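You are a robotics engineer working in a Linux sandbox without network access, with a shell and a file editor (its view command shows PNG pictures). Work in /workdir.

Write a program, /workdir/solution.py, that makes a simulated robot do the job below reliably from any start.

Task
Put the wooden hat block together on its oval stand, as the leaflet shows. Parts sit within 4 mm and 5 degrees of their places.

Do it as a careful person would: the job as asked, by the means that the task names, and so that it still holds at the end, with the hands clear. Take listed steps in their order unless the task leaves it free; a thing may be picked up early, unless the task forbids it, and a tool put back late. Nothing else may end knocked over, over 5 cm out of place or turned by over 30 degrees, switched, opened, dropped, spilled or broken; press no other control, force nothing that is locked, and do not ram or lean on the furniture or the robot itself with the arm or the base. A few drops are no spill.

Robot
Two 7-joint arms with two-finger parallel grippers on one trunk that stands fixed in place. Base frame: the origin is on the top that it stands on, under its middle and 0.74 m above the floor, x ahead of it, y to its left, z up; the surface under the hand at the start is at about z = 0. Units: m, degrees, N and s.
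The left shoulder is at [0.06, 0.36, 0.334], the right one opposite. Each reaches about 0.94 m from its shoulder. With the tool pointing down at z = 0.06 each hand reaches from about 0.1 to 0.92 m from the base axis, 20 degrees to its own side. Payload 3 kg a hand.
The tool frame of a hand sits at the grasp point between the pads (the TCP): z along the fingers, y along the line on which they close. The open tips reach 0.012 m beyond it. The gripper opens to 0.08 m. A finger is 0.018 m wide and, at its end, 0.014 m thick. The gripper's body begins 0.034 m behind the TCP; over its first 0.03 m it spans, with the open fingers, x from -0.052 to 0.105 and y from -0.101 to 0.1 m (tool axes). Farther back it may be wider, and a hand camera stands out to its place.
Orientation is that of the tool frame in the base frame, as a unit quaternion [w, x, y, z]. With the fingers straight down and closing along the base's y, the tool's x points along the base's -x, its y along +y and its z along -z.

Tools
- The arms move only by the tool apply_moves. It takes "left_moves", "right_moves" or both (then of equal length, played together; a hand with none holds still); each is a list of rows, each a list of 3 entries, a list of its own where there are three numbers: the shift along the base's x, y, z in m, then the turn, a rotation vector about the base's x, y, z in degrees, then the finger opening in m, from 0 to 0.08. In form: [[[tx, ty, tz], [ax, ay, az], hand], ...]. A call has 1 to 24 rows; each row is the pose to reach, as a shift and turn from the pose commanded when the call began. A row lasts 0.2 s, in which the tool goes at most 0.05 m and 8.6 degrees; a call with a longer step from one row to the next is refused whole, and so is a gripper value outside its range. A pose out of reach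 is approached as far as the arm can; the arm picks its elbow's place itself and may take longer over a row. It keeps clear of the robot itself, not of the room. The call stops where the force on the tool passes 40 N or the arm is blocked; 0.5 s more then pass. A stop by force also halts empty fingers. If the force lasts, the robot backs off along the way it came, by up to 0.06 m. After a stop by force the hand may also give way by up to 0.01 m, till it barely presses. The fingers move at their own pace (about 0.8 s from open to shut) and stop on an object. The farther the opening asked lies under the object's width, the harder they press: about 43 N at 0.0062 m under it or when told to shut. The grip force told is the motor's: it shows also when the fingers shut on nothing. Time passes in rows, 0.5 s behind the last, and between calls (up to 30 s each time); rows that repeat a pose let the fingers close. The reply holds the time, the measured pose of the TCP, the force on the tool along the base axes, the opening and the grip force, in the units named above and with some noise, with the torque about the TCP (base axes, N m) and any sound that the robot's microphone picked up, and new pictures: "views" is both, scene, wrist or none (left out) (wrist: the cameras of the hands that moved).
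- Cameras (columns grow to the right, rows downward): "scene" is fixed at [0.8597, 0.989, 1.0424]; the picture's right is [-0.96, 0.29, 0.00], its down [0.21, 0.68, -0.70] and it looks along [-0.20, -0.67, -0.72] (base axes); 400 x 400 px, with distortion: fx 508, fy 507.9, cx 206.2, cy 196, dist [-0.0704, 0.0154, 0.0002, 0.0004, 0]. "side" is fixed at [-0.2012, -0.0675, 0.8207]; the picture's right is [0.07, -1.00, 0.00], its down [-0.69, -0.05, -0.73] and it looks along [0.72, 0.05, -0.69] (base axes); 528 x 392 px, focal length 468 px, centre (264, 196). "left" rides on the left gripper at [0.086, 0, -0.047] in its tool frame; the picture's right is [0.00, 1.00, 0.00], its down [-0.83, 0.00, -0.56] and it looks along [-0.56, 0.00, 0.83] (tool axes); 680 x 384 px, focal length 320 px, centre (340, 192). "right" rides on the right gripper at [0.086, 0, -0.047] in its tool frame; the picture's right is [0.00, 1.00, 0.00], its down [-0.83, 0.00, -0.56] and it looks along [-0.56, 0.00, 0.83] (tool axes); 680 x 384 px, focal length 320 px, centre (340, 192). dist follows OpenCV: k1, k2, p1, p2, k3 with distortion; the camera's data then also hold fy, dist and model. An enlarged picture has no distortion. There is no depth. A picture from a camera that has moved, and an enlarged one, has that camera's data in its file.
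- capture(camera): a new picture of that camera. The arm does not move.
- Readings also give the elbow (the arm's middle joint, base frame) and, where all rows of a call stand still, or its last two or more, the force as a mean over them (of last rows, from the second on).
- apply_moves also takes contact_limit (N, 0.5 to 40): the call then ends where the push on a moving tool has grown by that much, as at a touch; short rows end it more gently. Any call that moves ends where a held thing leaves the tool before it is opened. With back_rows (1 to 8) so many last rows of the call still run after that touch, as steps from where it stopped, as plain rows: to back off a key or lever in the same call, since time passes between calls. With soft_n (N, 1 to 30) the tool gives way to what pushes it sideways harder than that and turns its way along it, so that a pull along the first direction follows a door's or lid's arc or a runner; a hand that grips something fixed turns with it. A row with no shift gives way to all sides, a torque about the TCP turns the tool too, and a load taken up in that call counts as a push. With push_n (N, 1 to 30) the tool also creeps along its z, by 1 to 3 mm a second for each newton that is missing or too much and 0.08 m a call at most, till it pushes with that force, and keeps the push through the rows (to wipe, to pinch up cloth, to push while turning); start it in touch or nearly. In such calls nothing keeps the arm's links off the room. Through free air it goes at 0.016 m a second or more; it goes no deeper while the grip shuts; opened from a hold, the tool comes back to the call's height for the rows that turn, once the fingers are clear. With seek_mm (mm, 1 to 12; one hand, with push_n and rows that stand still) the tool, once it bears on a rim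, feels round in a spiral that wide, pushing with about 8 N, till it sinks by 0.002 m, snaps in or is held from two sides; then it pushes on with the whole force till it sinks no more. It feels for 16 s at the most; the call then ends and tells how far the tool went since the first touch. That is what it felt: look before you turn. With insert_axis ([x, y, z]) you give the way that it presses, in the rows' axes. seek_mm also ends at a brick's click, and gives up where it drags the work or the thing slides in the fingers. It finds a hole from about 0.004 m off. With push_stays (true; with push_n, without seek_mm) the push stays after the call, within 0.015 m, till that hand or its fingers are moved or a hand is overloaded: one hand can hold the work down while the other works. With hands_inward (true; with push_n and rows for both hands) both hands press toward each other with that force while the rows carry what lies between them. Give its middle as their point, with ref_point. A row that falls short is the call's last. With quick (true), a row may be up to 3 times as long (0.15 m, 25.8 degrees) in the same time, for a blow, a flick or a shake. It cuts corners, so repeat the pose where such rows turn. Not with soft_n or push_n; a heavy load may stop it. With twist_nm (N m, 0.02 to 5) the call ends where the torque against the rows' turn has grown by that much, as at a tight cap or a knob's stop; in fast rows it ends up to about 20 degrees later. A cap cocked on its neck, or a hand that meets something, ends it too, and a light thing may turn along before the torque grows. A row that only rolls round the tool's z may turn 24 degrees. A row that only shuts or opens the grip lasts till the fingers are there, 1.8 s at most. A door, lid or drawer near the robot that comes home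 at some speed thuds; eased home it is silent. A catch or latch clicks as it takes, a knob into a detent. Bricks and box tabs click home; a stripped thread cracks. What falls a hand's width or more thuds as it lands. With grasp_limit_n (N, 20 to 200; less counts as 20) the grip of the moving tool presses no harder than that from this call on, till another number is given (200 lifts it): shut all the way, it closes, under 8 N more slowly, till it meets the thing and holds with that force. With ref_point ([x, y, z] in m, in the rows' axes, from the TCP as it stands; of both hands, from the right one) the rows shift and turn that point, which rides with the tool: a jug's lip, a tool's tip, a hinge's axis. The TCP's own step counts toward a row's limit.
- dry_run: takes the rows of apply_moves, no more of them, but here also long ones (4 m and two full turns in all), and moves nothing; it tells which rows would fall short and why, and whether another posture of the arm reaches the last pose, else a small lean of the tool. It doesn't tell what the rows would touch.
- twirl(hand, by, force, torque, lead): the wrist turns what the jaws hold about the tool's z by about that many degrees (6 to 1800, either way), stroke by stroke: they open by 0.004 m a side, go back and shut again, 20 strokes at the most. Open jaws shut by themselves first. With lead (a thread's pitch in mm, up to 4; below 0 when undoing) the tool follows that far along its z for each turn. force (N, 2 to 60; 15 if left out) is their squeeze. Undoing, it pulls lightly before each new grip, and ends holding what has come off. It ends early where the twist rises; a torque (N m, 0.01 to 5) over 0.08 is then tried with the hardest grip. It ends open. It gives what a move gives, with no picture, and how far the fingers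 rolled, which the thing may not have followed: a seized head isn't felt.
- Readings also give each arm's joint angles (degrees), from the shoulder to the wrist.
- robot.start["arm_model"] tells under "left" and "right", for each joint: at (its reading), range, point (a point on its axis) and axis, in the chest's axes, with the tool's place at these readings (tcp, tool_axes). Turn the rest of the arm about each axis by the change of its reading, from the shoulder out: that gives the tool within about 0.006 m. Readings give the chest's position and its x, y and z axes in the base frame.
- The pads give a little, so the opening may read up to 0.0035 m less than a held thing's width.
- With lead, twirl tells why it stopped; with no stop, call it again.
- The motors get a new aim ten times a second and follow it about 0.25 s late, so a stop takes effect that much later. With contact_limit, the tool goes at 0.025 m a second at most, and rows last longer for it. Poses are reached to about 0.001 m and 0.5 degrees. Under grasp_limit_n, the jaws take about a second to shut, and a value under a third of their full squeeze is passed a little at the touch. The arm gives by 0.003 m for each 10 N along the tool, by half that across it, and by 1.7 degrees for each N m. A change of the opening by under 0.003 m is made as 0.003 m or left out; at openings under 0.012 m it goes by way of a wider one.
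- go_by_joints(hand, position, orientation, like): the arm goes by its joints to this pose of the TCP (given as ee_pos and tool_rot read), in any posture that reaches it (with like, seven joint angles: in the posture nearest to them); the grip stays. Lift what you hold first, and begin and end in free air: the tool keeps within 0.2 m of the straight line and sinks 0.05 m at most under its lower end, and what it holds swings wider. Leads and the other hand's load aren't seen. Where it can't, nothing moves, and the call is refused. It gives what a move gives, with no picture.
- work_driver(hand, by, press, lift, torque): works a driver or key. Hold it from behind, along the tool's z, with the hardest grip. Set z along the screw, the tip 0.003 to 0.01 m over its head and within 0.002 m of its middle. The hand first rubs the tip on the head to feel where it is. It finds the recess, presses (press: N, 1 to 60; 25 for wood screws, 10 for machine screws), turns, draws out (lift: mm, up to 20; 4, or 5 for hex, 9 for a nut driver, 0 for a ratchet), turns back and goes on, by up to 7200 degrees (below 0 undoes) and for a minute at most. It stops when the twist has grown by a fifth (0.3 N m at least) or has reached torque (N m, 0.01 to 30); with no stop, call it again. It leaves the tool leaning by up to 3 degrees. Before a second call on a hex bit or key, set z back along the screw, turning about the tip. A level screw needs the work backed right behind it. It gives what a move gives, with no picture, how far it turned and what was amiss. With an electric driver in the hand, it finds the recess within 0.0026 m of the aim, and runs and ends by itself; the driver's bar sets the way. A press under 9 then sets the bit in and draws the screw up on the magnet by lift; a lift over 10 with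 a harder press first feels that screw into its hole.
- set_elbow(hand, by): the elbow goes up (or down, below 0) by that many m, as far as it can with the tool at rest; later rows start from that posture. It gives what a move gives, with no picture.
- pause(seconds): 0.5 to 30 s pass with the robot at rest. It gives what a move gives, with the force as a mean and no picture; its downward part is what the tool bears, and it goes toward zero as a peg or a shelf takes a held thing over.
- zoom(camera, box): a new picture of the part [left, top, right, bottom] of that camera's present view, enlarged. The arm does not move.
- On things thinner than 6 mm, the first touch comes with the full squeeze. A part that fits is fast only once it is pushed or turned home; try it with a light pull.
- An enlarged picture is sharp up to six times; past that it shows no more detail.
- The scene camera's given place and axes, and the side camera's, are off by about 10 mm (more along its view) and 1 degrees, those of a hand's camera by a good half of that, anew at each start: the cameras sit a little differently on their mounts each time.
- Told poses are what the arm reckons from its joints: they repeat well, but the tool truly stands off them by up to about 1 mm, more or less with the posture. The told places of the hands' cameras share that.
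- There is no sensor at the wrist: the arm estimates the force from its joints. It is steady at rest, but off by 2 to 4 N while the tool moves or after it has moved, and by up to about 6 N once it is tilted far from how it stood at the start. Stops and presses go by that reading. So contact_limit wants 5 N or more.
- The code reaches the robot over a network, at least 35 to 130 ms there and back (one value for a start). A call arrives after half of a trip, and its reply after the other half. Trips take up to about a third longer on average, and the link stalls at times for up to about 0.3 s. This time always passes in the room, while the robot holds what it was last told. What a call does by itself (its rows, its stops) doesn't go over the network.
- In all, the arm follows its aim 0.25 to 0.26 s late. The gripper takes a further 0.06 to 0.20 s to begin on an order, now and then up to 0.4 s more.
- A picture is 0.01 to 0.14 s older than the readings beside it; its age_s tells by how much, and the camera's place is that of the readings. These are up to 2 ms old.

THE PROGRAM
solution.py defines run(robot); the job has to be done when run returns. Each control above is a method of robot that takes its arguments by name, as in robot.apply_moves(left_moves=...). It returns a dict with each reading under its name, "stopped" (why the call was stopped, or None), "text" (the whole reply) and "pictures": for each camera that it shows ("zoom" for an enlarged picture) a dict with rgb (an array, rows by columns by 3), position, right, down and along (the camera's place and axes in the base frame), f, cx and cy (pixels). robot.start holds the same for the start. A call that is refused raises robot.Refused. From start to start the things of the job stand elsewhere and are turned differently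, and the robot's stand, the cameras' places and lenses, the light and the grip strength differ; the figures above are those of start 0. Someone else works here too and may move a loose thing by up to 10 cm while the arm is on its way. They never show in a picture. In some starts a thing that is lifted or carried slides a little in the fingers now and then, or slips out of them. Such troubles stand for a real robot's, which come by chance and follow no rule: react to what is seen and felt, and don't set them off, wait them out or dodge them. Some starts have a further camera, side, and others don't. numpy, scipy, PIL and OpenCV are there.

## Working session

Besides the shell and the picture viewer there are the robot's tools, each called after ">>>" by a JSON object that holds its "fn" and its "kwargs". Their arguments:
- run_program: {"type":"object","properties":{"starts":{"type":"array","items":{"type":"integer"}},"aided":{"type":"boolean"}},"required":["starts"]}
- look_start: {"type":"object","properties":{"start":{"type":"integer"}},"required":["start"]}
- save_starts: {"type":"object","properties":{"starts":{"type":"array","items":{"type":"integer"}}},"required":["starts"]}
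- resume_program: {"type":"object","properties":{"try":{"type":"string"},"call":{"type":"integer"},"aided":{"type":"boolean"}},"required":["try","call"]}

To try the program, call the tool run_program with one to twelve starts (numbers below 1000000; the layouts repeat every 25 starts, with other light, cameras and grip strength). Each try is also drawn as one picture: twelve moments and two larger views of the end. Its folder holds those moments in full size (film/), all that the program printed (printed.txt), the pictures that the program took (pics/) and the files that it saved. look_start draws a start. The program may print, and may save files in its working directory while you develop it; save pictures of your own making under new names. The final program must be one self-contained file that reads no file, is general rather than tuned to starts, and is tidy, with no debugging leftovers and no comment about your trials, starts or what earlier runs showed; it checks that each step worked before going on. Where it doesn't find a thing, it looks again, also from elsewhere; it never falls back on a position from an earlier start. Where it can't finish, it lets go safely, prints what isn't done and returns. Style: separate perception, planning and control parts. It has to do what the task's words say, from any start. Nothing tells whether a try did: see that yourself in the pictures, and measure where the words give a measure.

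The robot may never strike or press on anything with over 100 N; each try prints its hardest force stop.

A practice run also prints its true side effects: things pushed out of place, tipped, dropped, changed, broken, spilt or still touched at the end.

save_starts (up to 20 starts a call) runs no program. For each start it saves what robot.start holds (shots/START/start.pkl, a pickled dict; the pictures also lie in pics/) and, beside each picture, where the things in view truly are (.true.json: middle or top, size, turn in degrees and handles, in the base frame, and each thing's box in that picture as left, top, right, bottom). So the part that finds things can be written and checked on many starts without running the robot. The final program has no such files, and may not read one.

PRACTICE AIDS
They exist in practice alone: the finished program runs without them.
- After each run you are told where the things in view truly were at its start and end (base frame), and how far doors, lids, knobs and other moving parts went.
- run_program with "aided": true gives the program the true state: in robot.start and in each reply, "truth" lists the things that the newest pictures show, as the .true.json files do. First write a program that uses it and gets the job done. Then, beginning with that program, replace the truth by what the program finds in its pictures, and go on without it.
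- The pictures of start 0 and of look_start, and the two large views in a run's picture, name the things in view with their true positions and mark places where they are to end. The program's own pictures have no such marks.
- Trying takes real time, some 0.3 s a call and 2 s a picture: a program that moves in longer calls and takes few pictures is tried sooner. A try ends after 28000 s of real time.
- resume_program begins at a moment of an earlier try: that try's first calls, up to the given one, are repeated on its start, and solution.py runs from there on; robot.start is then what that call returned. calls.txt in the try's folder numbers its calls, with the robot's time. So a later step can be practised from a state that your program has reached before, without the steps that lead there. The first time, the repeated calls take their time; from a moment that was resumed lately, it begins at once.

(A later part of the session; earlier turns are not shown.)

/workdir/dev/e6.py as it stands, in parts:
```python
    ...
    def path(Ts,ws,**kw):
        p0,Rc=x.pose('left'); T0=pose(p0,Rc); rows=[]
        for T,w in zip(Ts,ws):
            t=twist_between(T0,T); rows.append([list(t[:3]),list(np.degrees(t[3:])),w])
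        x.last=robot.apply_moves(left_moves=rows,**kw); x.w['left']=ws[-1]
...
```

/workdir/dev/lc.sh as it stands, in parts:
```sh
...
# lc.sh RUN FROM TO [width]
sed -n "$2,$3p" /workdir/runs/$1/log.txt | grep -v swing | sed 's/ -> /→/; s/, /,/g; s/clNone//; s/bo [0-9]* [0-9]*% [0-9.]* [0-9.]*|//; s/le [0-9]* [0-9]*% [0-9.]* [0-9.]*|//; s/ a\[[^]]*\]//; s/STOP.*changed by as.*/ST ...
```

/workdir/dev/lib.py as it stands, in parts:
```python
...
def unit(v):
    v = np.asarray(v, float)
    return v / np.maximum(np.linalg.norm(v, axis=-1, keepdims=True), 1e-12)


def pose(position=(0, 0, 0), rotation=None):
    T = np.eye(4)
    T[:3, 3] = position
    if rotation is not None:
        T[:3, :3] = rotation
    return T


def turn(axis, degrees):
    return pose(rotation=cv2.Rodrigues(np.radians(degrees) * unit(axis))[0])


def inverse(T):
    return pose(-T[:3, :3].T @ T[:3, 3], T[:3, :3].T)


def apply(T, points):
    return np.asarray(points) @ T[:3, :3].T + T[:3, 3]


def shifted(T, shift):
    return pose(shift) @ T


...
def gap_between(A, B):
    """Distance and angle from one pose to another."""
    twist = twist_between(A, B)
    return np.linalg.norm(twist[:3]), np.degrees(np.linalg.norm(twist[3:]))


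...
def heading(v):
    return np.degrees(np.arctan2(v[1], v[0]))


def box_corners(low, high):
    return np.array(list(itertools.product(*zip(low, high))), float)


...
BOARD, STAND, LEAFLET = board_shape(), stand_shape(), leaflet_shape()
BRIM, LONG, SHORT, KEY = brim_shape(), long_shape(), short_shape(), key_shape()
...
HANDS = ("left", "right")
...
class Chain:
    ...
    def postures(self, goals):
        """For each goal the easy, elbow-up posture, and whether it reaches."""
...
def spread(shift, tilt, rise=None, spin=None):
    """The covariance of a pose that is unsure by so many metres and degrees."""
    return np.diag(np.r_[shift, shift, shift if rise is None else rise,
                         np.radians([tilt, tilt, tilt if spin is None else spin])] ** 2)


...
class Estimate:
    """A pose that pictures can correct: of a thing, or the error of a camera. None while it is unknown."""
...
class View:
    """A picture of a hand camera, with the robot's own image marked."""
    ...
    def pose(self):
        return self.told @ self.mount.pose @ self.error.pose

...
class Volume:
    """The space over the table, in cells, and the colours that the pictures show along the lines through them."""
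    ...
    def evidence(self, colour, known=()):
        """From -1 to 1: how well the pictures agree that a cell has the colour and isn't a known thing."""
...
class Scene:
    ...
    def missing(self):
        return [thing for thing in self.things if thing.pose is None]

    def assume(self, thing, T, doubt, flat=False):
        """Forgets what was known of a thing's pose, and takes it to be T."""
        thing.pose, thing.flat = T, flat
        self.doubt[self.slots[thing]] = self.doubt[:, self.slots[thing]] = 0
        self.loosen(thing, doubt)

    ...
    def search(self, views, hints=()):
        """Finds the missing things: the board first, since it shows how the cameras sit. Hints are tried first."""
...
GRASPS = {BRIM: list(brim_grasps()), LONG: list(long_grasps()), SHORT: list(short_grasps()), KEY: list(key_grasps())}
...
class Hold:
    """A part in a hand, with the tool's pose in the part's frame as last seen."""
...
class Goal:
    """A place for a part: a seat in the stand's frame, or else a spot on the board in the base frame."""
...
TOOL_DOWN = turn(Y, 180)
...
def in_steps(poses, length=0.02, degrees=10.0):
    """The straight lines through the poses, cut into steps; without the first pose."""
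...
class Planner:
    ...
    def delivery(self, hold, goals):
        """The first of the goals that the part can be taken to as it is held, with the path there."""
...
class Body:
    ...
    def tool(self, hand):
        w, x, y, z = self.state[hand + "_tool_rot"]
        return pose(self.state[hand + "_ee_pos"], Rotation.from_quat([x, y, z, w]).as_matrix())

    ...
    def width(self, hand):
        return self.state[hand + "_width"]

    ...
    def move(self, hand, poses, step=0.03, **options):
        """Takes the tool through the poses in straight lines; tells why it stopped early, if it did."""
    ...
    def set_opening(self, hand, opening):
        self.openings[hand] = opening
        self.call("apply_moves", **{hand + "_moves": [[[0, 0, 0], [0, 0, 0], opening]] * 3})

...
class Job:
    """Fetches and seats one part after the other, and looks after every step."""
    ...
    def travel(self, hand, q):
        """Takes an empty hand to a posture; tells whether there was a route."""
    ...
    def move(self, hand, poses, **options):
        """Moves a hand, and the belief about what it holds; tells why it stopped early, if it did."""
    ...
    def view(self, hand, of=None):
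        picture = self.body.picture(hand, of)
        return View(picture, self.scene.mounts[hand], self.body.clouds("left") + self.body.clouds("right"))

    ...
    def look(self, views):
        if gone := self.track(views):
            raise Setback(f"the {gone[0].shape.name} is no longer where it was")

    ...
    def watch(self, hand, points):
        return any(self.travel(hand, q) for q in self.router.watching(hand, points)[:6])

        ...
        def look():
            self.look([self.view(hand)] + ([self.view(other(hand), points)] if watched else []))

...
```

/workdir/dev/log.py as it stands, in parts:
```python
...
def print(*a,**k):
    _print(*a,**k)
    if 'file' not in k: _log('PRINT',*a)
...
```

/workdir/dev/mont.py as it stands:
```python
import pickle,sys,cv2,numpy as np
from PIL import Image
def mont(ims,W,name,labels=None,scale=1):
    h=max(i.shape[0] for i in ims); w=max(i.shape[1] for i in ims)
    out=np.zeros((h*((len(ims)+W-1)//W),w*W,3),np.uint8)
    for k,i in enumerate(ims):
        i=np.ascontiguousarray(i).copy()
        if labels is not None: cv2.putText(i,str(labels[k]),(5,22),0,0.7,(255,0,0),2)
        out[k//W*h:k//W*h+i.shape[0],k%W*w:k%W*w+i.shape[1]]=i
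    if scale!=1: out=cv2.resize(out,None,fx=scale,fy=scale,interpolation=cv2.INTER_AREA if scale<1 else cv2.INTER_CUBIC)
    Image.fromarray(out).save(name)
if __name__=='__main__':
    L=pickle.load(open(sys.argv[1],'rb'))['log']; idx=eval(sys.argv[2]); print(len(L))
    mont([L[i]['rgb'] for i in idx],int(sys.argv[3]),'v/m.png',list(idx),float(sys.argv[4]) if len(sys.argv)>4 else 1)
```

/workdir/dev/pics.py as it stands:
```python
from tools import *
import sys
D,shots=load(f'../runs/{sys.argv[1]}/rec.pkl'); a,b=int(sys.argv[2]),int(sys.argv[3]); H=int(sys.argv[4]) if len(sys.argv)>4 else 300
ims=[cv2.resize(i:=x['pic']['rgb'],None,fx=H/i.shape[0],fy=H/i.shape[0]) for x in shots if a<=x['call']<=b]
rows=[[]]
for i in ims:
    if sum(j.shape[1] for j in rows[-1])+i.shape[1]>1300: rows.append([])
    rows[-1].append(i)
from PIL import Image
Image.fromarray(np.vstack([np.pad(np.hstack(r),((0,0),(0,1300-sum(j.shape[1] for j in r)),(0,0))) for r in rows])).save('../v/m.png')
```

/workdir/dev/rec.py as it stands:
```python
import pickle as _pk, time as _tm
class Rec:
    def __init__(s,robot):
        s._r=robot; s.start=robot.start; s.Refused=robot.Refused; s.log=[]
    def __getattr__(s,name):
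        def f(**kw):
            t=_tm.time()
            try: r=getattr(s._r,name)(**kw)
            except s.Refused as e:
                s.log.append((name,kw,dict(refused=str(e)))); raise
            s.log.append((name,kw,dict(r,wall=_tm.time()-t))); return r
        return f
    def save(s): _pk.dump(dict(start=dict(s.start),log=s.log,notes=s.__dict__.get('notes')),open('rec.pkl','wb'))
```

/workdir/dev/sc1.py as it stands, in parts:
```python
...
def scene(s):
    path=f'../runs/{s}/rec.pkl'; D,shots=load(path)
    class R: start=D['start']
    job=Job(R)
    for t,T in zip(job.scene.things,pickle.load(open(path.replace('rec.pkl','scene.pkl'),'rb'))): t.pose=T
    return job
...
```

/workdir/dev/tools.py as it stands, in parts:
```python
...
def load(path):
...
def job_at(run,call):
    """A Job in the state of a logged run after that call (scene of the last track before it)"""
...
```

View /workdir/runs/019_start8/film.png

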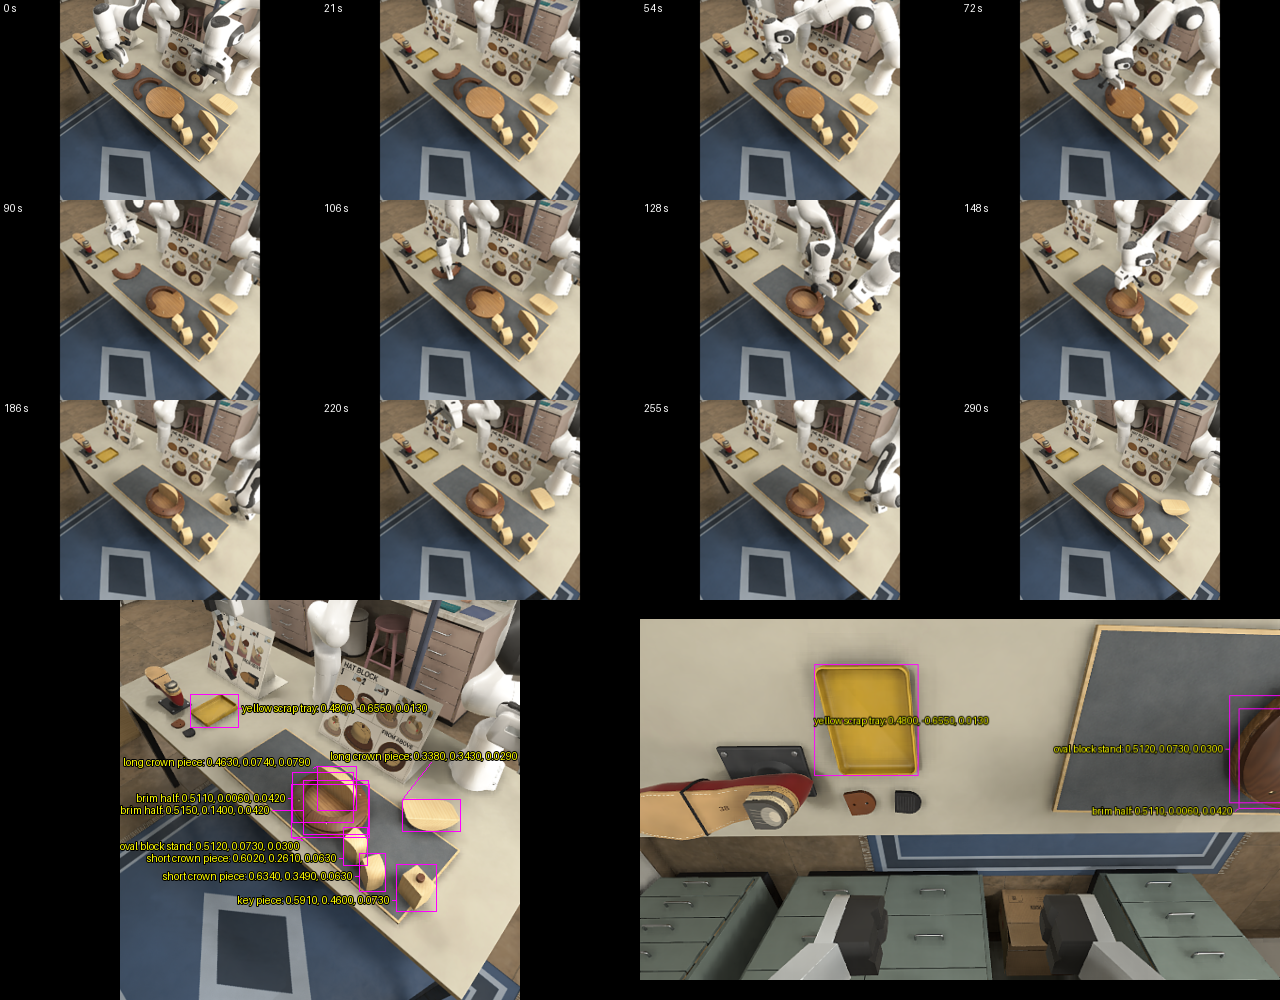

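```bash
cd /workdir/dev && export OMP_NUM_THREADS=1 && grep -h -B0 "held thing left" ../runs/01[1-9]*/log.txt | sed 's/STOP stopped//' | cut -c1-170; grep -c "slipped" ../runs/01[4-9]*/log.txt | tr '\n' ' ' | sed 's/..\/runs\///g; s/\/log.txt//g'; cat x_sc.py; python pics.py 019_start12 108 116 300
```

```text
#53 t105 r 20r d[-17.5, 307.4, 56.0] a[0.6, 1.1, 102.9] o0 clNone -> [548.3, -425.6, 98.4] F[-0.9, -0.1, -1.0] w0.0  in row 5 (right hand): the held thing left the tool; 
--
#78 t153 l 18r d[82.0, -312.5, 56.0] a[0.4, 0.4, -0.4] o0 clNone -> [493.0, 358.1, 156.0] F[-0.4, -0.2, -0.3] w12.7  in row 5 (left hand): the held thing left the tool; t
--
#29 t76 l 9r d[-2.9, 139.3, 53.7] a[0.3, -0.1, -1.0] o0 clNone -> [536.3, -104.8, 93.7] F[-1.9, -2.0, 2.3] w0.0  in row 7 (left hand): the held thing left the tool; the c
--
#228 t417 l 20r d[-14.3, -334.9, 126.5] a[-0.2, -0.3, 29.1] o0 clNone -> [544.7, 342.0, 269.5] F[0.1, -2.0, 0.6] w0.0  in row 10 (left hand): the held thing left the tool
--
#54 t109 r 20r d[86.2, 360.9, 53.5] a[0.1, -0.1, -9.8] o0 clNone -> [492.1, -380.5, 91.5] F[-2.2, 0.2, -0.2] w2.5  in row 5 (right hand): the held thing left the tool; th
--
#185 t333 l 20r d[-46.6, -111.7, 139.9] a[-0.2, -0.2, 82.1] o0 clNone -> [611.4, 154.9, 189.9] F[-1.3, -1.2, 1.6] w0.0  in row 4 (left hand): the held thing left the tool
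--
#214 t388 l 7r d[-86.4, -25.3, 19.6] a[-0.5, -0.4, -14.3] o0 clNone -> [558.2, 342.7, 162.3] F[0.2, -0.7, 1.0] w0.0  in row 5 (left hand): the held thing left the tool; t
--
#104 t185 l 20r d[92.4, -221.7, 59.5] a[6.8, 3.1, -97.9] o0 clNone -> [362.2, 369.1, 170.1] F[-0.8, 0.2, -0.4] w0.0  in row 5 (left hand): the held thing left the tool; t
--
#54 t106 r 20r d[-34.0, 389.1, 53.8] a[-3.5, -1.5, 44.1] o0 clNone -> [528.2, -474.7, 105.5] F[1.1, -0.3, -0.8] w0.0  in row 4 (right hand): the held thing left the tool;
--
#105 t191 l 20r d[174.6, -11.2, 56.6] a[-29.5, 76.2, 70.1] o0 clNone -> [281.5, 390.8, 119.8] F[-1.5, 0.2, -1.5] w0.0  in row 4 (left hand): the held thing left the tool;
--
#135 t259 l 20r d[171.5, 10.1, 51.8] a[-13.2, 72.6, 74.4] o0 clNone -> [354.5, 376.6, 128.4] F[-1.4, 0.5, -1.1] w0.0  in row 14 (left hand): the held thing left the tool;
014_start2:0 015_start0:0 015_start10:0 015_start3:0 015_start4:0 015_start5:1 015_start6:0 015_start7:0 015_start9:0 016_start0:0 016_start10:0 016_start11:0 016_start12:1 016_start13:0 016_start14:0 016_start15:0 016_start16:2 016_start17:0 016_start18:0 016_start4:0 016_start9:0 019_start10:3 019_start11:0 019_start12:1 019_start13:1 019_start14:0 019_start15:0 019_start8:2 019_start9:0 def entry(T,side,h,psi,flip,lean=45):
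    floor=apply(T,LONG.corners)[:,2].min()
    u=turn(Z,psi)[:3,:3]@unit(side*T[:3,0]*[1,1,0]); p=apply(T,[side*.055,0,h]); p[2]=max(floor,0)+.051
    zt=-u*np.sin(np.radians(lean))-Z*np.cos(np.radians(lean)); xt=flip*np.cross(Z,u)
    R=np.c_[xt,np.cross(zt,xt),zt]; G=Gripper.points(.08)
    for a in np.arange(.03,-.04,-.001):
        if LONG.distance(apply(inverse(T)@pose(p+(a-.001)*u,R),G)).min()<.0015: break
    return pose(p+a*u,R),u
def run(robot):
    robot=Rec(robot); robot.notes=[]
    job=Job(robot); b=job.body; job.survey()
    part=[p for p in job.scene.parts if p.shape is LONG and p.pose[2,2]<.5][0]
    def E():
        side=np.sign(part.pose[1,0])
        for flip in (1,-1):
            T,u=entry(part.pose,side,.058,0,flip)
            if T[:3,0]@part.pose[:3,2]>0: return T,u
    def rep(tag): print(tag,len(robot.log),(b.tool('left')[:3,3]*1e3).round(1),b.state['left_wrist_force'],b.width('left'))
    T,u=E(); hover,ready=Planner.approach(T)
    print(job.travel('left',b.chains['left'].postures(hover)[0][0]))
    pts=apply(part.pose,box_corners(LONG.low-.05,LONG.high+.05)); print(job.watch('right',pts))
    job.look([job.view('left'),job.view('right',pts)]); T,u=E()
    print(b.move('left',[Planner.approach(T)[1]],contact_limit=12))
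    job.look([job.view('left'),job.view('right',pts)]); T,u=E()
    print(b.move('left',[T],contact_limit=9)); rep('entry'); job.view('right',pts)
    print(b.move('left',[shifted(T,.03*unit(Z-u))],step=.008)); rep('rolled'); job.view('right',pts)
    b.set_opening('left',0.0); rep('shut'); job.view('right',pts)
    print(b.move('left',[shifted(b.tool('left'),.05*Z)],step=.008)); rep('lifted'); job.view('right',pts); job.view('left')
    robot.save()
```

View /workdir/v/m.png

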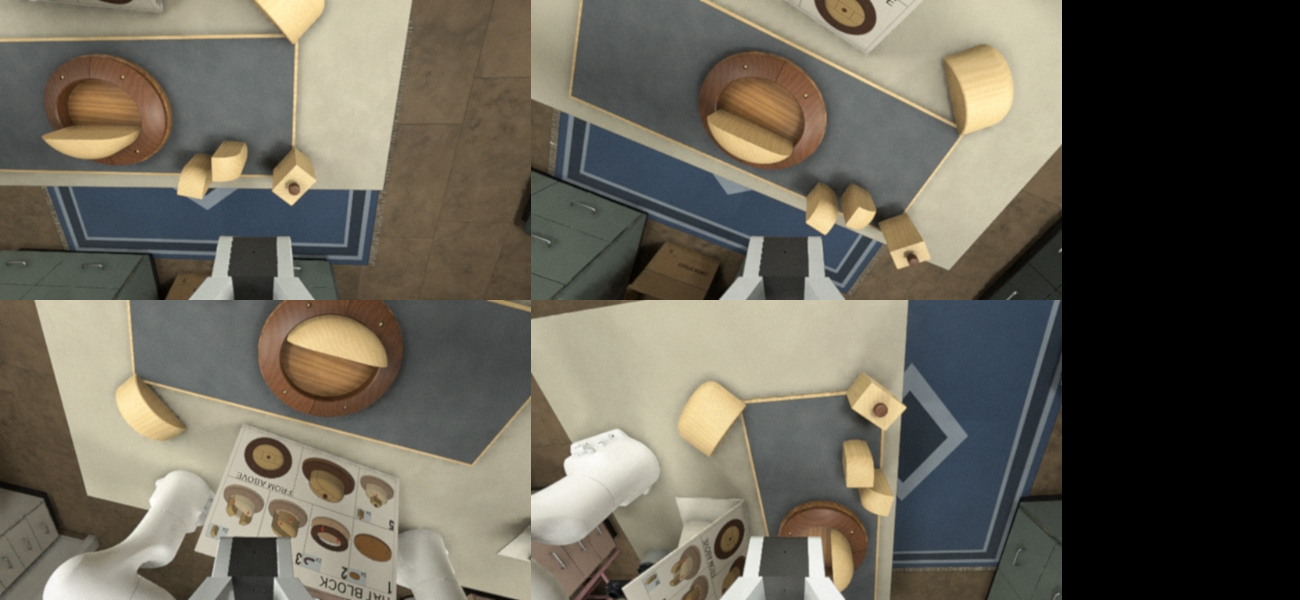

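```bash
cd /workdir/dev && cat xlib.py | head -60; tail -n 30 e7.py; python -c "import mujoco" ; tail -3 ../runs/019_start12/calls.txt; python - <<'E'
from tools import *
j=job_at('019_start12',124)
D=pickle.load(open('../runs/019_start12/rec.pkl','rb'))
print(D['start'].keys()); print(D['log'][-1][2].keys())
E
```

```text
import numpy as np, pickle, os
from scipy.spatial.transform import Rotation as Rot
R0=np.diag([-1.,1,-1])
def Rz(a): return Rot.from_euler('z',a,degrees=True).as_matrix()
def Ry(a): return Rot.from_euler('y',a,degrees=True).as_matrix()
def Rx(a): return Rot.from_euler('x',a,degrees=True).as_matrix()
CAMP=np.array([0.086,0,-0.047]); CAMA=np.array([-0.5628,0,0.8265])
class X:
    def __init__(s,robot):
        s.r=robot; s.last=robot.start; s.log=[]; s.w={'left':0.08,'right':0.08}
    def pose(s,h):
        q=s.last[h+'_tool_rot']; return np.array(s.last[h+'_ee_pos']), Rot.from_quat([q[1],q[2],q[3],q[0]]).as_matrix()
    def go(s,h,p,R,w=None,step=0.045,**kw):
        if w is not None: s.w[h]=w
        for it in range(4):
            p0,Rc=s.pose(h); d=np.array(p)-p0; rv=Rot.from_matrix(R@Rc.T).as_rotvec(degrees=True)
            n=int(max(1,np.ceil(np.linalg.norm(d)/step),np.ceil(np.linalg.norm(rv)/8)))
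            rows=[[list(d*i/n),list(rv*i/n),s.w[h]] for i in range(1,min(n,24)+1)]
            s.last=s.r.apply_moves(**{h+'_moves':rows},**kw)
            if s.last['stopped']: print('stopped',s.last['stopped']); break
            if n<=24: break
        p0,Rc=s.pose(h)
        e=np.linalg.norm(p0-p)
        if e>0.003: print('short',h,np.round(p,3),np.round(p0,3))
        return s.last
    def snap(s,cam,tag='',box=None):
        r=s.r.capture(camera=cam) if box is None else s.r.zoom(camera=cam,box=[int(b) for b in box])
        pic=dict(r['pictures'][cam if box is None else 'zoom']); pic['cam']=cam; pic['tag']=tag; pic['zoom']=box is not None
        pic['read']={k:v for k,v in s.last.items() if k not in('pictures','text')}
        s.log.append(pic); return pic
    def look(s,h,target,dist,yaw,elev):
        R=Rz(yaw)@Ry(elev-55.75)@R0
        p=np.array(target)-dist*(R@CAMA)-R@CAMP
        s.go(h,p,R)
    def save(s,name='log.pkl'):
        pickle.dump(dict(log=s.log,start={k:v for k,v in s.r.start.items()}),open(name,'wb'))
def proj(c,p):
    d=np.array(p)-c['position']; z=d@c['along']
    return np.stack([c['cx']+c['f']*(d@c['right'])/z, c['cy']+c['f']*(d@c['down'])/z],-1)
class Sc:
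    def found(s): return []
def run(robot):
    robot=Rec(robot); body=Body(robot); pl=Planner(body,Sc())
    try:
        for again in (False,True):
            for hand in HANDS:
                r=pl.route(other(hand),pl.home(other(hand)))
                for q in r: body.swing(other(hand),q)
                Q,ok=body.chains[hand].postures(survey_poses(hand,again))
                for q,o in zip(Q,ok):
                    r=pl.route(hand,q) if o else None
                    if r is None: print('no route',hand,o); continue
                    for x in r: body.swing(hand,x)
                    pass
                    body.call('capture',camera=hand)
    except Setback as e: print(e)
    robot.save()
122 216.9 s go_by_joints
123 217.0 s capture
124 219.9 s go_by_joints
dict_keys(['stopped', 'text', 'time_s', 'left_ee_pos', 'left_tool_rot', 'left_wrist_force', 'left_torque', 'left_width', 'left_finger_force', 'left_joint angles', 'left_elbow', 'right_ee_pos', 'right_tool_rot', 'right_wrist_force', 'right_torque', 'right_width', 'right_finger_force', 'right_joint angles', 'right_elbow', 'chest position', 'chest axes', 'pictures', 'arm_model'])
dict_keys(['stopped', 'text', 'time_s', 'left_ee_pos', 'left_tool_rot', 'left_wrist_force', 'left_torque', 'left_width', 'left_finger_force', 'left_joint angles', 'left_elbow', 'right_ee_pos', 'right_tool_rot', 'right_wrist_force', 'right_torque', 'right_width', 'right_finger_force', 'right_joint angles', 'right_elbow', 'chest position', 'chest axes', 'pictures', 'wall'])
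```

```bash
cd /workdir/dev && export OMP_NUM_THREADS=1 && cat > mkx.py <<'E'
"""mkx.py RUN CALL exp.py : solution.py = lib + scene of that run at that call + experiment (defines exp(job,b,part))"""
from tools import *
import sys,base64,os,subprocess
run_,call,expf=sys.argv[1],int(sys.argv[2]),sys.argv[3]
cache=f'../runs/{run_}/x{call}.pkl'
if not os.path.exists(cache):
    D,shots=load(f'../runs/{run_}/rec.pkl'); job=job_at(run_,call); sc=job.scene
    if sc.missing():
        for m in sc.mounts.values(): sc.assume(m,m.pose,spread(.0005,.05))
        sc.search([View(x['pic'],sc.mounts[x['cam']],x['clouds']) for x in shots if x['call']<=call][-8:])
    st={k:v for k,v in D['start'].items() if k!='pictures'}
    st['pictures']={h:{**D['start']['pictures'][h],'rgb':np.broadcast_to(np.uint8(0),(384,680,3)).copy()[:,:,:0]} for h in HANDS}
    pickle.dump((st,[t.pose for t in sc.things],[m.pose for m in sc.mounts.values()]),open(cache,'wb'))
blob=open(cache,'rb').read(); st,poses,mounts=pickle.loads(blob)
for T in poses[5:7]: print(None if T is None else (T[:3,3],T[:3,1],T[:3,2]))
txt=open('lib.py').read()+'\n'+open('rec.py').read()+f'''
import base64,traceback
np.set_printoptions(precision=3,suppress=True,linewidth=160)
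_st,_poses,_mounts=_pk.loads(base64.b64decode({base64.b64encode(blob)!r}))
def run(robot):
    r=Rec(robot); r.start={{**_st,**{{k:v for k,v in robot.start.items() if k!='pictures'}}}}; r.notes=[]
    job=Job(r); sc=job.scene
    for t,T in zip(sc.things,_poses): sc.assume(t,T,spread(.001,.5),flat=T is not None and T[2,2]>.9999)
    for m,T in zip(sc.mounts.values(),_mounts): sc.assume(m,T,spread(.0005,.05))
    try: exp(job,job.body,([p for p in sc.parts if p.shape is LONG and p.pose[2,2]<.5]+[None])[0])
    except Exception: print(traceback.format_exc()[-900:])
    r.save()
def rep(b,tag,h='left'):
    s=b.state; print(tag,len(b.robot.log),(b.tool(h)[:3,3]*1e3).round(1),'F',s[h+'_wrist_force'],'w',round(b.width(h)*1e3,1),(s['stopped'] or '')[:60])
'''+open(expf).read()
open('../solution.py','w').write(txt)
E
cat > x1.py <<'E'
def exp(job,b,part):
    h='left'; T=pose((0.5,0.6,0.2))@TOOL_DOWN
    job.travel(h,b.chains[h].postures(T)[0][0]); b.set_opening(h,0.02)
    b.move(h,[pose((0.5,0.6,0.03))@TOOL_DOWN]); b.move(h,[pose((0.5,0.6,0.0))@TOOL_DOWN],contact_limit=6); rep(b,'touch')
    for n in (12,):
        b.call('apply_moves',left_moves=[[[0,0,0],[0,0,0],.02]]*6,push_n=n); rep(b,'push')
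        for i in range(6):
            b.call('apply_moves',left_moves=[[[.001*(k+1),0,0],[0,0,0],.02] for k in range(5)],push_n=n); rep(b,'drag')
    b.move(h,[shifted(b.tool(h),.2*Z)]); rep(b,'up')
    top=apply(part.pose,[0,.025,.04]); R=turn(Z,heading(part.pose[:3,2])+90)@TOOL_DOWN
    job.travel(h,b.chains[h].postures(pose(top+.14*Z)@R)[0][0])
    b.move(h,[pose(top+.03*Z)@R]); b.move(h,[pose(top)@R],contact_limit=6); rep(b,'touch')
    d=unit(part.pose[:3,2]*[1,1,0])*0+np.array([-.3,.95,0])
    b.call('apply_moves',left_moves=[[[0,0,0],[0,0,0],.02]]*6,push_n=15); rep(b,'push')
    for i in range(8):
        b.call('apply_moves',left_moves=[[list(.0015*(k+1)*d),[0,0,0],.02] for k in range(5)],push_n=15); rep(b,'drag')
    b.move(h,[shifted(b.tool(h),.15*Z)]); rep(b,'up'); job.view(h)
E
python mkx.py 019_start12 124 x1.py
```

```text
(array([0.332, 0.423, 0.032]), array([-0.063, -0.02 ,  0.998]), array([-0.711,  0.702, -0.031]))
(array([0.575, 0.08 , 0.028]), array([ 1.   , -0.013,  0.012]), array([-0.012, -0.005,  1.   ]))
```

>>> {"fn": "resume_program", "kwargs": {"try": "019_start12", "call": 124}}

```text
start 12: the program ran to its end; ended at 262 s after 26 calls; force stops 7, the hardest at 85 N; side effects: none; picture: runs/020_start12/film.png
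truly, at the start (base frame, m): oval block stand middle [0.524, 0.081, 0.03], turned 89.0 degrees; brim half middle [0.521, -0.128, 0.026], turned -91.0 degrees; brim half middle [0.564, -0.331, 0.026], turned -78.0 degrees; long crown piece middle [0.357, 0.396, 0.061], turned -133.0 degrees; long crown piece middle [0.485, 0.392, 0.063], turned -90.0 degrees; short crown piece middle [0.65, 0.281, 0.063], turned 168.0 degrees; short crown piece middle [0.618, 0.355, 0.063], turned 86.0 degrees; key piece middle [0.649, 0.484, 0.073], turned 140.0 degrees; hat board middle [0.524, 0.081, 0.006], turned 89.0 degrees
truly, at the end (base frame, m): oval block stand middle [0.524, 0.081, 0.03], turned 89.0 degrees; brim half middle [0.524, 0.014, 0.042], turned -91.0 degrees; brim half middle [0.526, 0.148, 0.042], turned 89.0 degrees; long crown piece middle [0.298, 0.485, 0.031], turned -151.0 degrees; long crown piece middle [0.575, 0.079, 0.079], turned -91.0 degrees; short crown piece middle [0.65, 0.281, 0.063], turned 168.0 degrees; short crown piece middle [0.619, 0.355, 0.063], turned 86.0 degrees; key piece middle [0.649, 0.484, 0.073], turned 140.0 degrees; yellow scrap tray middle [0.48, -0.655, 0.013], turned 90.0 degrees
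touch 4 [500.2 600.3  12. ] F [-0.8, -0.6, 1.3] w 20.0 stopped in row 1 (left hand): the force on the tool changed 
push 5 [500.2 600.4  11.9] F [-5.4, -3.0, 13.1] w 19.8 
drag 6 [502.5 601.5  12.1] F [-11.6, -0.4, 12.7] w 19.6 
drag 7 [507.7 600.4  11.9] F [-10.4, -1.6, 11.2] w 19.8 
drag 8 [513.2 600.8  12. ] F [-13.2, -0.2, 13.2] w 19.9 
drag 9 [518.2 600.4  11.9] F [-11.3, -1.4, 12.4] w 19.9 
drag 10 [524.  600.3  12. ] F [-1.5, -1.8, 2.1] w 20.2 stopped in row 5 (left hand): the force on the tool passed i
drag 11 [527.3 601.   12.1] F [-8.9, -1.5, 10.2] w 20.0 
up 12 [528.8 600.5 208.5] F [-1.4, 0.2, -0.3] w 20.0 
touch 15 [300.6 450.6  68.8] F [-2.4, -1.6, 2.3] w 19.9 stopped in row 2 (left hand): the force on the tool changed 
push 16 [301.4 449.6  67.8] F [-6.8, -5.4, 15.9] w 19.9 
drag 17 [299.8 455.5  68.4] F [-5.0, -11.1, 15.1] w 20.7 
drag 18 [297.3 463.6  68.1] F [-4.0, -6.1, 15.1] w 20.3 
drag 19 [296.2 468.2  68. ] F [-1.3, -2.0, 4.5] w 20.2 stopped in row 5 (left hand): the force on the tool passed i
drag 20 [296.3 469.   67.9] F [0.2, 0.1, 1.0] w 20.2 stopped in row 3 (left hand): the force on the tool passed i
drag 21 [296.2 469.4  68.1] F [-1.1, 0.4, 0.5] w 20.0 stopped in row 2 (left hand): the force on the tool passed i
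drag 22 [296.5 469.3  67.8] F [-1.9, -0.3, 1.1] w 20.0 stopped in row 2 (left hand): the force on the tool passed i
drag 23 [296.4 469.3  67.8] F [-1.7, 0.0, 1.0] w 20.0 stopped in row 2 (left hand): the force on the tool passed i
drag 24 [296.3 469.5  67.9] F [-1.7, -0.6, 0.1] w 20.0 stopped in row 2 (left hand): the force on the tool passed i
up 25 [297.9 470.3  76.9] F [-1.3, -0.5, 0.6] w 20.0
```

```bash
cd /workdir/dev && export OMP_NUM_THREADS=1 && python - <<'E'
import pickle
D=pickle.load(open('../runs/020_start12/rec.pkl','rb'))
for i in (9,18,19,24): print(i+1,D['log'][i][2]['text'][:700].replace('\n',' | '),'\n')
E
cat ../runs/020_start12/calls.txt | tail -28 | head -8; python pics.py 020_start12 1 200 384
```

```text
10 time_s: 237.1 | left_ee_pos: [0.524, 0.6003, 0.012] | left_tool_rot: [-0.001, -0.001, 1.0, 0.0] | left_wrist_force: [-1.5, -1.8, 2.1] | left_torque: [0.06, -0.2, -0.07] | left_width: 0.0202 | left_finger_force: 0.0 | left_joint angles: [-27.7, 31.9, 0.2, 130.0, -0.4, 18.2, -27.1] | left_elbow: [0.2701, 0.47, 0.5589] | right_ee_pos: [0.4001, -0.52, 0.4198] | right_tool_rot: [0.0, 0.0, 1.0, 0.0] | right_wrist_force: [1.8, 1.2, 0.8] | right_torque: [0.18, 0.19, -0.09] | right_width: 0.0515 | right_finger_force: 0.0 | right_joint angles: [-25.8, -33.3, 0.4, 137.8, 0.3, 75.5, -25.4] | right_elbow: [-0.034, -0.3142, 0.643] | left joints allow a turn about the tool's z of: [220.0, -190.0] | chest position: [-0.0001, 0.0001, 0.3341] | c 

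19 time_s: 255.5 | left_ee_pos: [0.2962, 0.4682, 0.068] | left_tool_rot: [0.009, 0.925, 0.379, 0.002] | left_wrist_force: [-1.3, -2.0, 4.5] | left_torque: [-0.05, -0.02, -0.03] | left_width: 0.0202 | left_finger_force: 0.1 | left_joint angles: [-98.7, -15.6, 95.6, 172.6, 72.9, 17.2, -210.2] | left_elbow: [0.1551, 0.281, 0.6359] | right_ee_pos: [0.4001, -0.52, 0.4195] | right_tool_rot: [0.0, 0.0, 1.0, 0.0] | right_wrist_force: [1.2, 2.1, 2.3] | right_torque: [0.17, 0.19, 0.09] | right_width: 0.0515 | right_finger_force: 0.1 | right_joint angles: [-25.7, -33.3, 0.4, 137.9, 0.3, 75.4, -25.4] | right_elbow: [-0.034, -0.3142, 0.643] | left joints allow a turn about the tool's z of: [0.0, -330.0] | chest position: [-0.0001, 0.0001, 0.3 

20 time_s: 256.6 | left_ee_pos: [0.2963, 0.469, 0.0679] | left_tool_rot: [0.014, 0.926, 0.377, 0.004] | left_wrist_force: [0.2, 0.1, 1.0] | left_torque: [0.06, -0.06, -0.03] | left_width: 0.0202 | left_finger_force: 0.5 | left_joint angles: [-99.7, -12.4, 95.1, 173.0, 70.5, 14.6, -209.9] | left_elbow: [0.1541, 0.2999, 0.641] | right_ee_pos: [0.4001, -0.52, 0.4195] | right_tool_rot: [0.0, 0.0, 1.0, 0.0] | right_wrist_force: [1.4, 2.2, 2.3] | right_torque: [0.15, 0.18, 0.11] | right_width: 0.0515 | right_finger_force: 0.1 | right_joint angles: [-25.7, -33.3, 0.4, 137.9, 0.3, 75.4, -25.4] | right_elbow: [-0.034, -0.3142, 0.643] | left joints allow a turn about the tool's z of: [0.0, -330.0] | chest position: [-0.0001, 0.0001, 0.3341 

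25 time_s: 261.6 | left_ee_pos: [0.2979, 0.4703, 0.0769] | left_tool_rot: [0.019, 0.927, 0.375, 0.008] | left_wrist_force: [-1.3, -0.5, 0.6] | left_torque: [-0.06, -0.15, 0.0] | left_width: 0.02 | left_finger_force: 0.1 | left_joint angles: [-88.1, -14.3, 82.6, 173.8, 68.4, 17.3, -208.8] | left_elbow: [0.1389, 0.2898, 0.643] | left hand out of reach, approached as far as the arm can: row 1 (row 1: joint 4, 7 at its end (1 is at the shoulder); short by 0.02 m and 0.0 degrees) | right_ee_pos: [0.4002, -0.5197, 0.4198] | right_tool_rot: [0.0, 0.0, 1.0, 0.0] | right_wrist_force: [2.6, 1.8, 0.4] | right_torque: [0.15, 0.31, -0.03] | right_width: 0.0515 | right_finger_force: 0.1 | right_joint angles: [-25.7, -33.3, 0.4, 137.9, 0.3, 

123 217.0 s capture
124 219.9 s go_by_joints
125 221.8 s go_by_joints
126 223.3 s apply_moves
127 225.1 s apply_moves
128 226.8 s apply_moves
129 228.7 s apply_moves
130 230.3 s apply_moves
```

View /workdir/runs/020_start12/film.png

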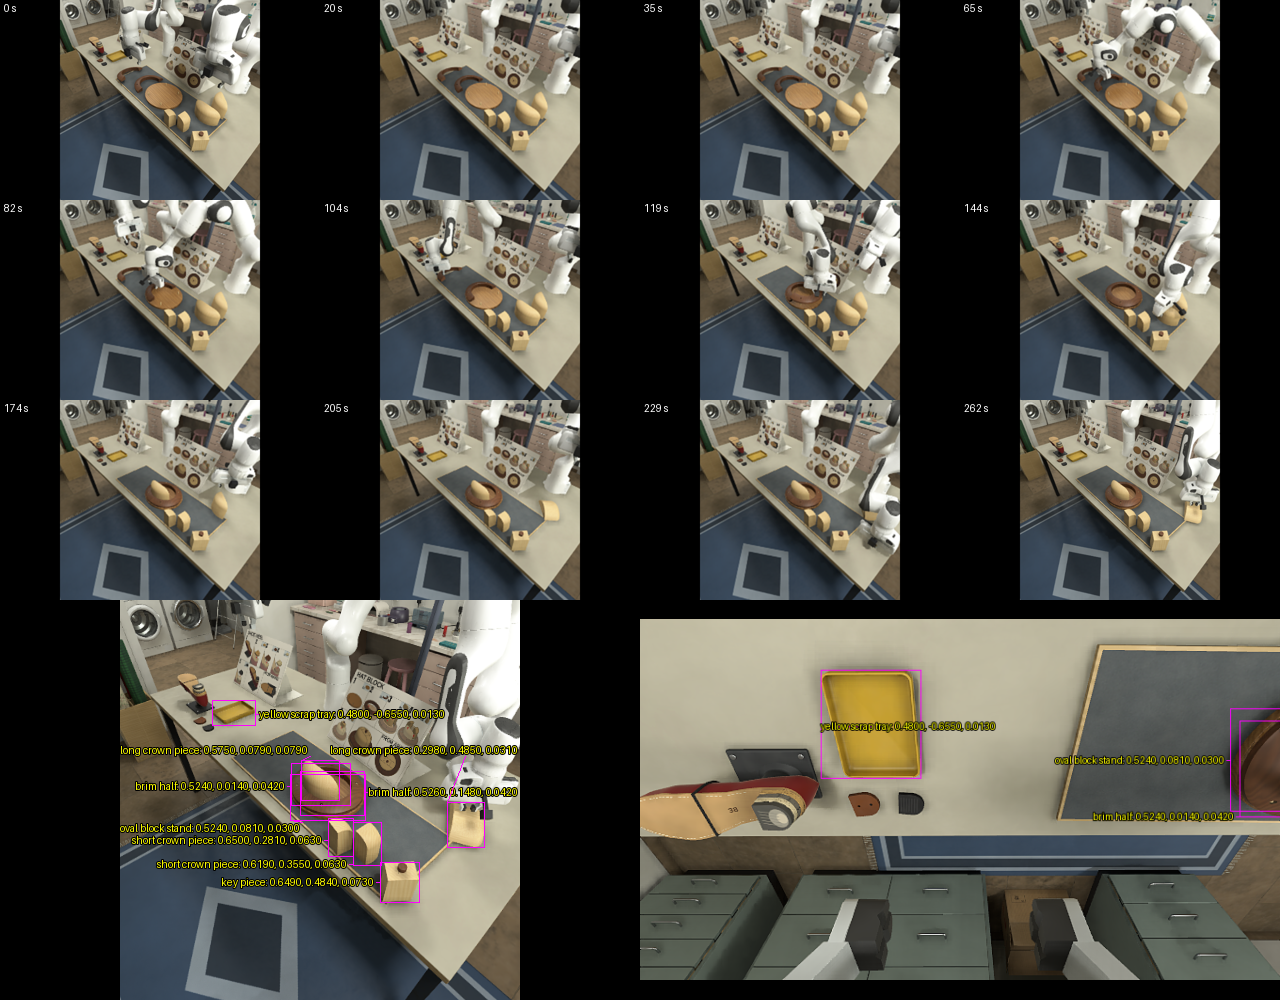

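```bash
cd /workdir/dev && export OMP_NUM_THREADS=1 && cat > x2.py <<'E'
def exp(job,b,part):
    h='left'; b.openings[h]=0.0; T0=b.tool(h)
    g=min([g for g in GRASPS[LONG] if isinstance(g,Scoop)],key=lambda g:gap_between(part.pose@g.pose,T0)[1])
    job.hold=Hold(h,part,inverse(part.pose)@T0,g); rep(b,'start')
    goal,path=job.planner.delivery(job.hold,[Goal(LONG,pose((.461,.35,.011))@turn(Z,y),False) for y in (60,90,30,120)])
    print(heading(goal.pose[:3,0]))
    pts=box_corners((.2,.22,0),(.55,.5,.2)); w=job.watch('right',pts); print(w)
    for T in in_steps([T0]+path,.02,12):
        b.move(h,[T],step=.025); rep(b,'go %.2f'%T[2,0])
        if b.width(h)<.02: break
        job.look([job.view(h)]); print('    ',(job.hold.grasp[:3,3]*1e3).round(1),job.hold.grasp[:3,2])
        if w: job.view('right',pts)
E
python mkx.py 019_start8 104 x2.py
```

```text
(array([0.325, 0.341, 0.041]), array([ 0.057,  0.567, -0.822]), array([-0.995,  0.104,  0.003]))
(array([0.462, 0.073, 0.028]), array([-0.999,  0.037,  0.   ]), array([ 0., -0.,  1.]))
```

>>> {"fn": "resume_program", "kwargs": {"try": "019_start8", "call": 104}}

```text
start 8: the program ran to its end; ended at 195 s after 5 calls; force stops 0; side effects: none; picture: runs/021_start8/film.png
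truly, at the start (base frame, m): oval block stand middle [0.512, 0.073, 0.03], turned 89.0 degrees; brim half middle [0.507, -0.135, 0.026], turned -91.0 degrees; brim half middle [0.502, -0.33, 0.026], turned 64.0 degrees; long crown piece middle [0.277, 0.379, 0.025], turned 84.0 degrees; long crown piece middle [0.465, 0.392, 0.063], turned 69.0 degrees; short crown piece middle [0.602, 0.261, 0.063], turned 93.0 degrees; short crown piece middle [0.634, 0.349, 0.063], turned 62.0 degrees; key piece middle [0.591, 0.46, 0.073], turned -103.0 degrees; hat board middle [0.512, 0.073, 0.006], turned 89.0 degrees
truly, at the end (base frame, m): oval block stand middle [0.512, 0.073, 0.03], turned 88.0 degrees; brim half middle [0.511, 0.006, 0.042], turned -92.0 degrees; brim half middle [0.515, 0.14, 0.042], turned 88.0 degrees; long crown piece middle [0.253, 0.315, 0.026], turned 87.0 degrees; long crown piece middle [0.463, 0.074, 0.079], turned 88.0 degrees; short crown piece middle [0.602, 0.261, 0.063], turned 93.0 degrees; short crown piece middle [0.634, 0.349, 0.063], turned 62.0 degrees; key piece middle [0.591, 0.46, 0.073], turned -103.0 degrees; hat board middle [0.512, 0.073, 0.006], turned 89.0 degrees; leaflet middle [0.172, -0.011, 0.133], turned 91.0 degrees
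start 0 [272.2 392.1  83.2] F [-1.3, 0.3, -4.2] w 35.4 
119.99999999999999
True
go 0.00 2 [272.7 392.5 101.9] F [-0.6, 0.9, -1.8] w 27.0 
     [ 76.2 -13.1  60. ] [-0.964  0.153 -0.22 ]
go 0.00 5 [271.7 391.9 105.9] F [-1.0, 0.9, -1.2] w 0.0 stopped in row 1 (left hand): the held thing left the tool;
```

```bash
cd /workdir/dev && export OMP_NUM_THREADS=1 OPENBLAS_NUM_THREADS=1 && cat > tmp_a.py <<'E'
from tools import *
from PIL import Image
ims=[]
for r in ('019_start8','019_start12','019_start15','019_start13','011_start1','019_start9','019_start10','019_start14'):
    D,shots=load(f'../runs/{r}/rec.pkl')
    if D.get('notes'): c,n,poses,mounts,errs=D['notes'][0]
    else: poses=pickle.load(open(f'../runs/{r}/scene.pkl','rb')); mounts=[np.eye(4)]*2
    M={h:Estimate(pose=m) for h,m in zip(HANDS,mounts)}
    V=Volume([View(x['pic'],M[x['cam']],x['clouds']) for x in shots[:8]])
    e=V.evidence('table')[...,0]; im=np.dstack([e>.3,V.table_top,e<-.3]).astype(np.uint8)*200
    for sh,T in zip((BOARD,LEAFLET),poses):
        P=(apply(T,sh.corners)-V.LOW)[:,1::-1]/V.CELL; cv2.polylines(im,[cv2.convexHull(np.int32(P))],True,(255,255,255))
    ims.append(im[:,::-1][::-1])
Image.fromarray(np.vstack([np.hstack(ims[:4]),np.hstack(ims[4:])])).save('../v/m.png')
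E
python tmp_a.py
```

```text
(no output)
```

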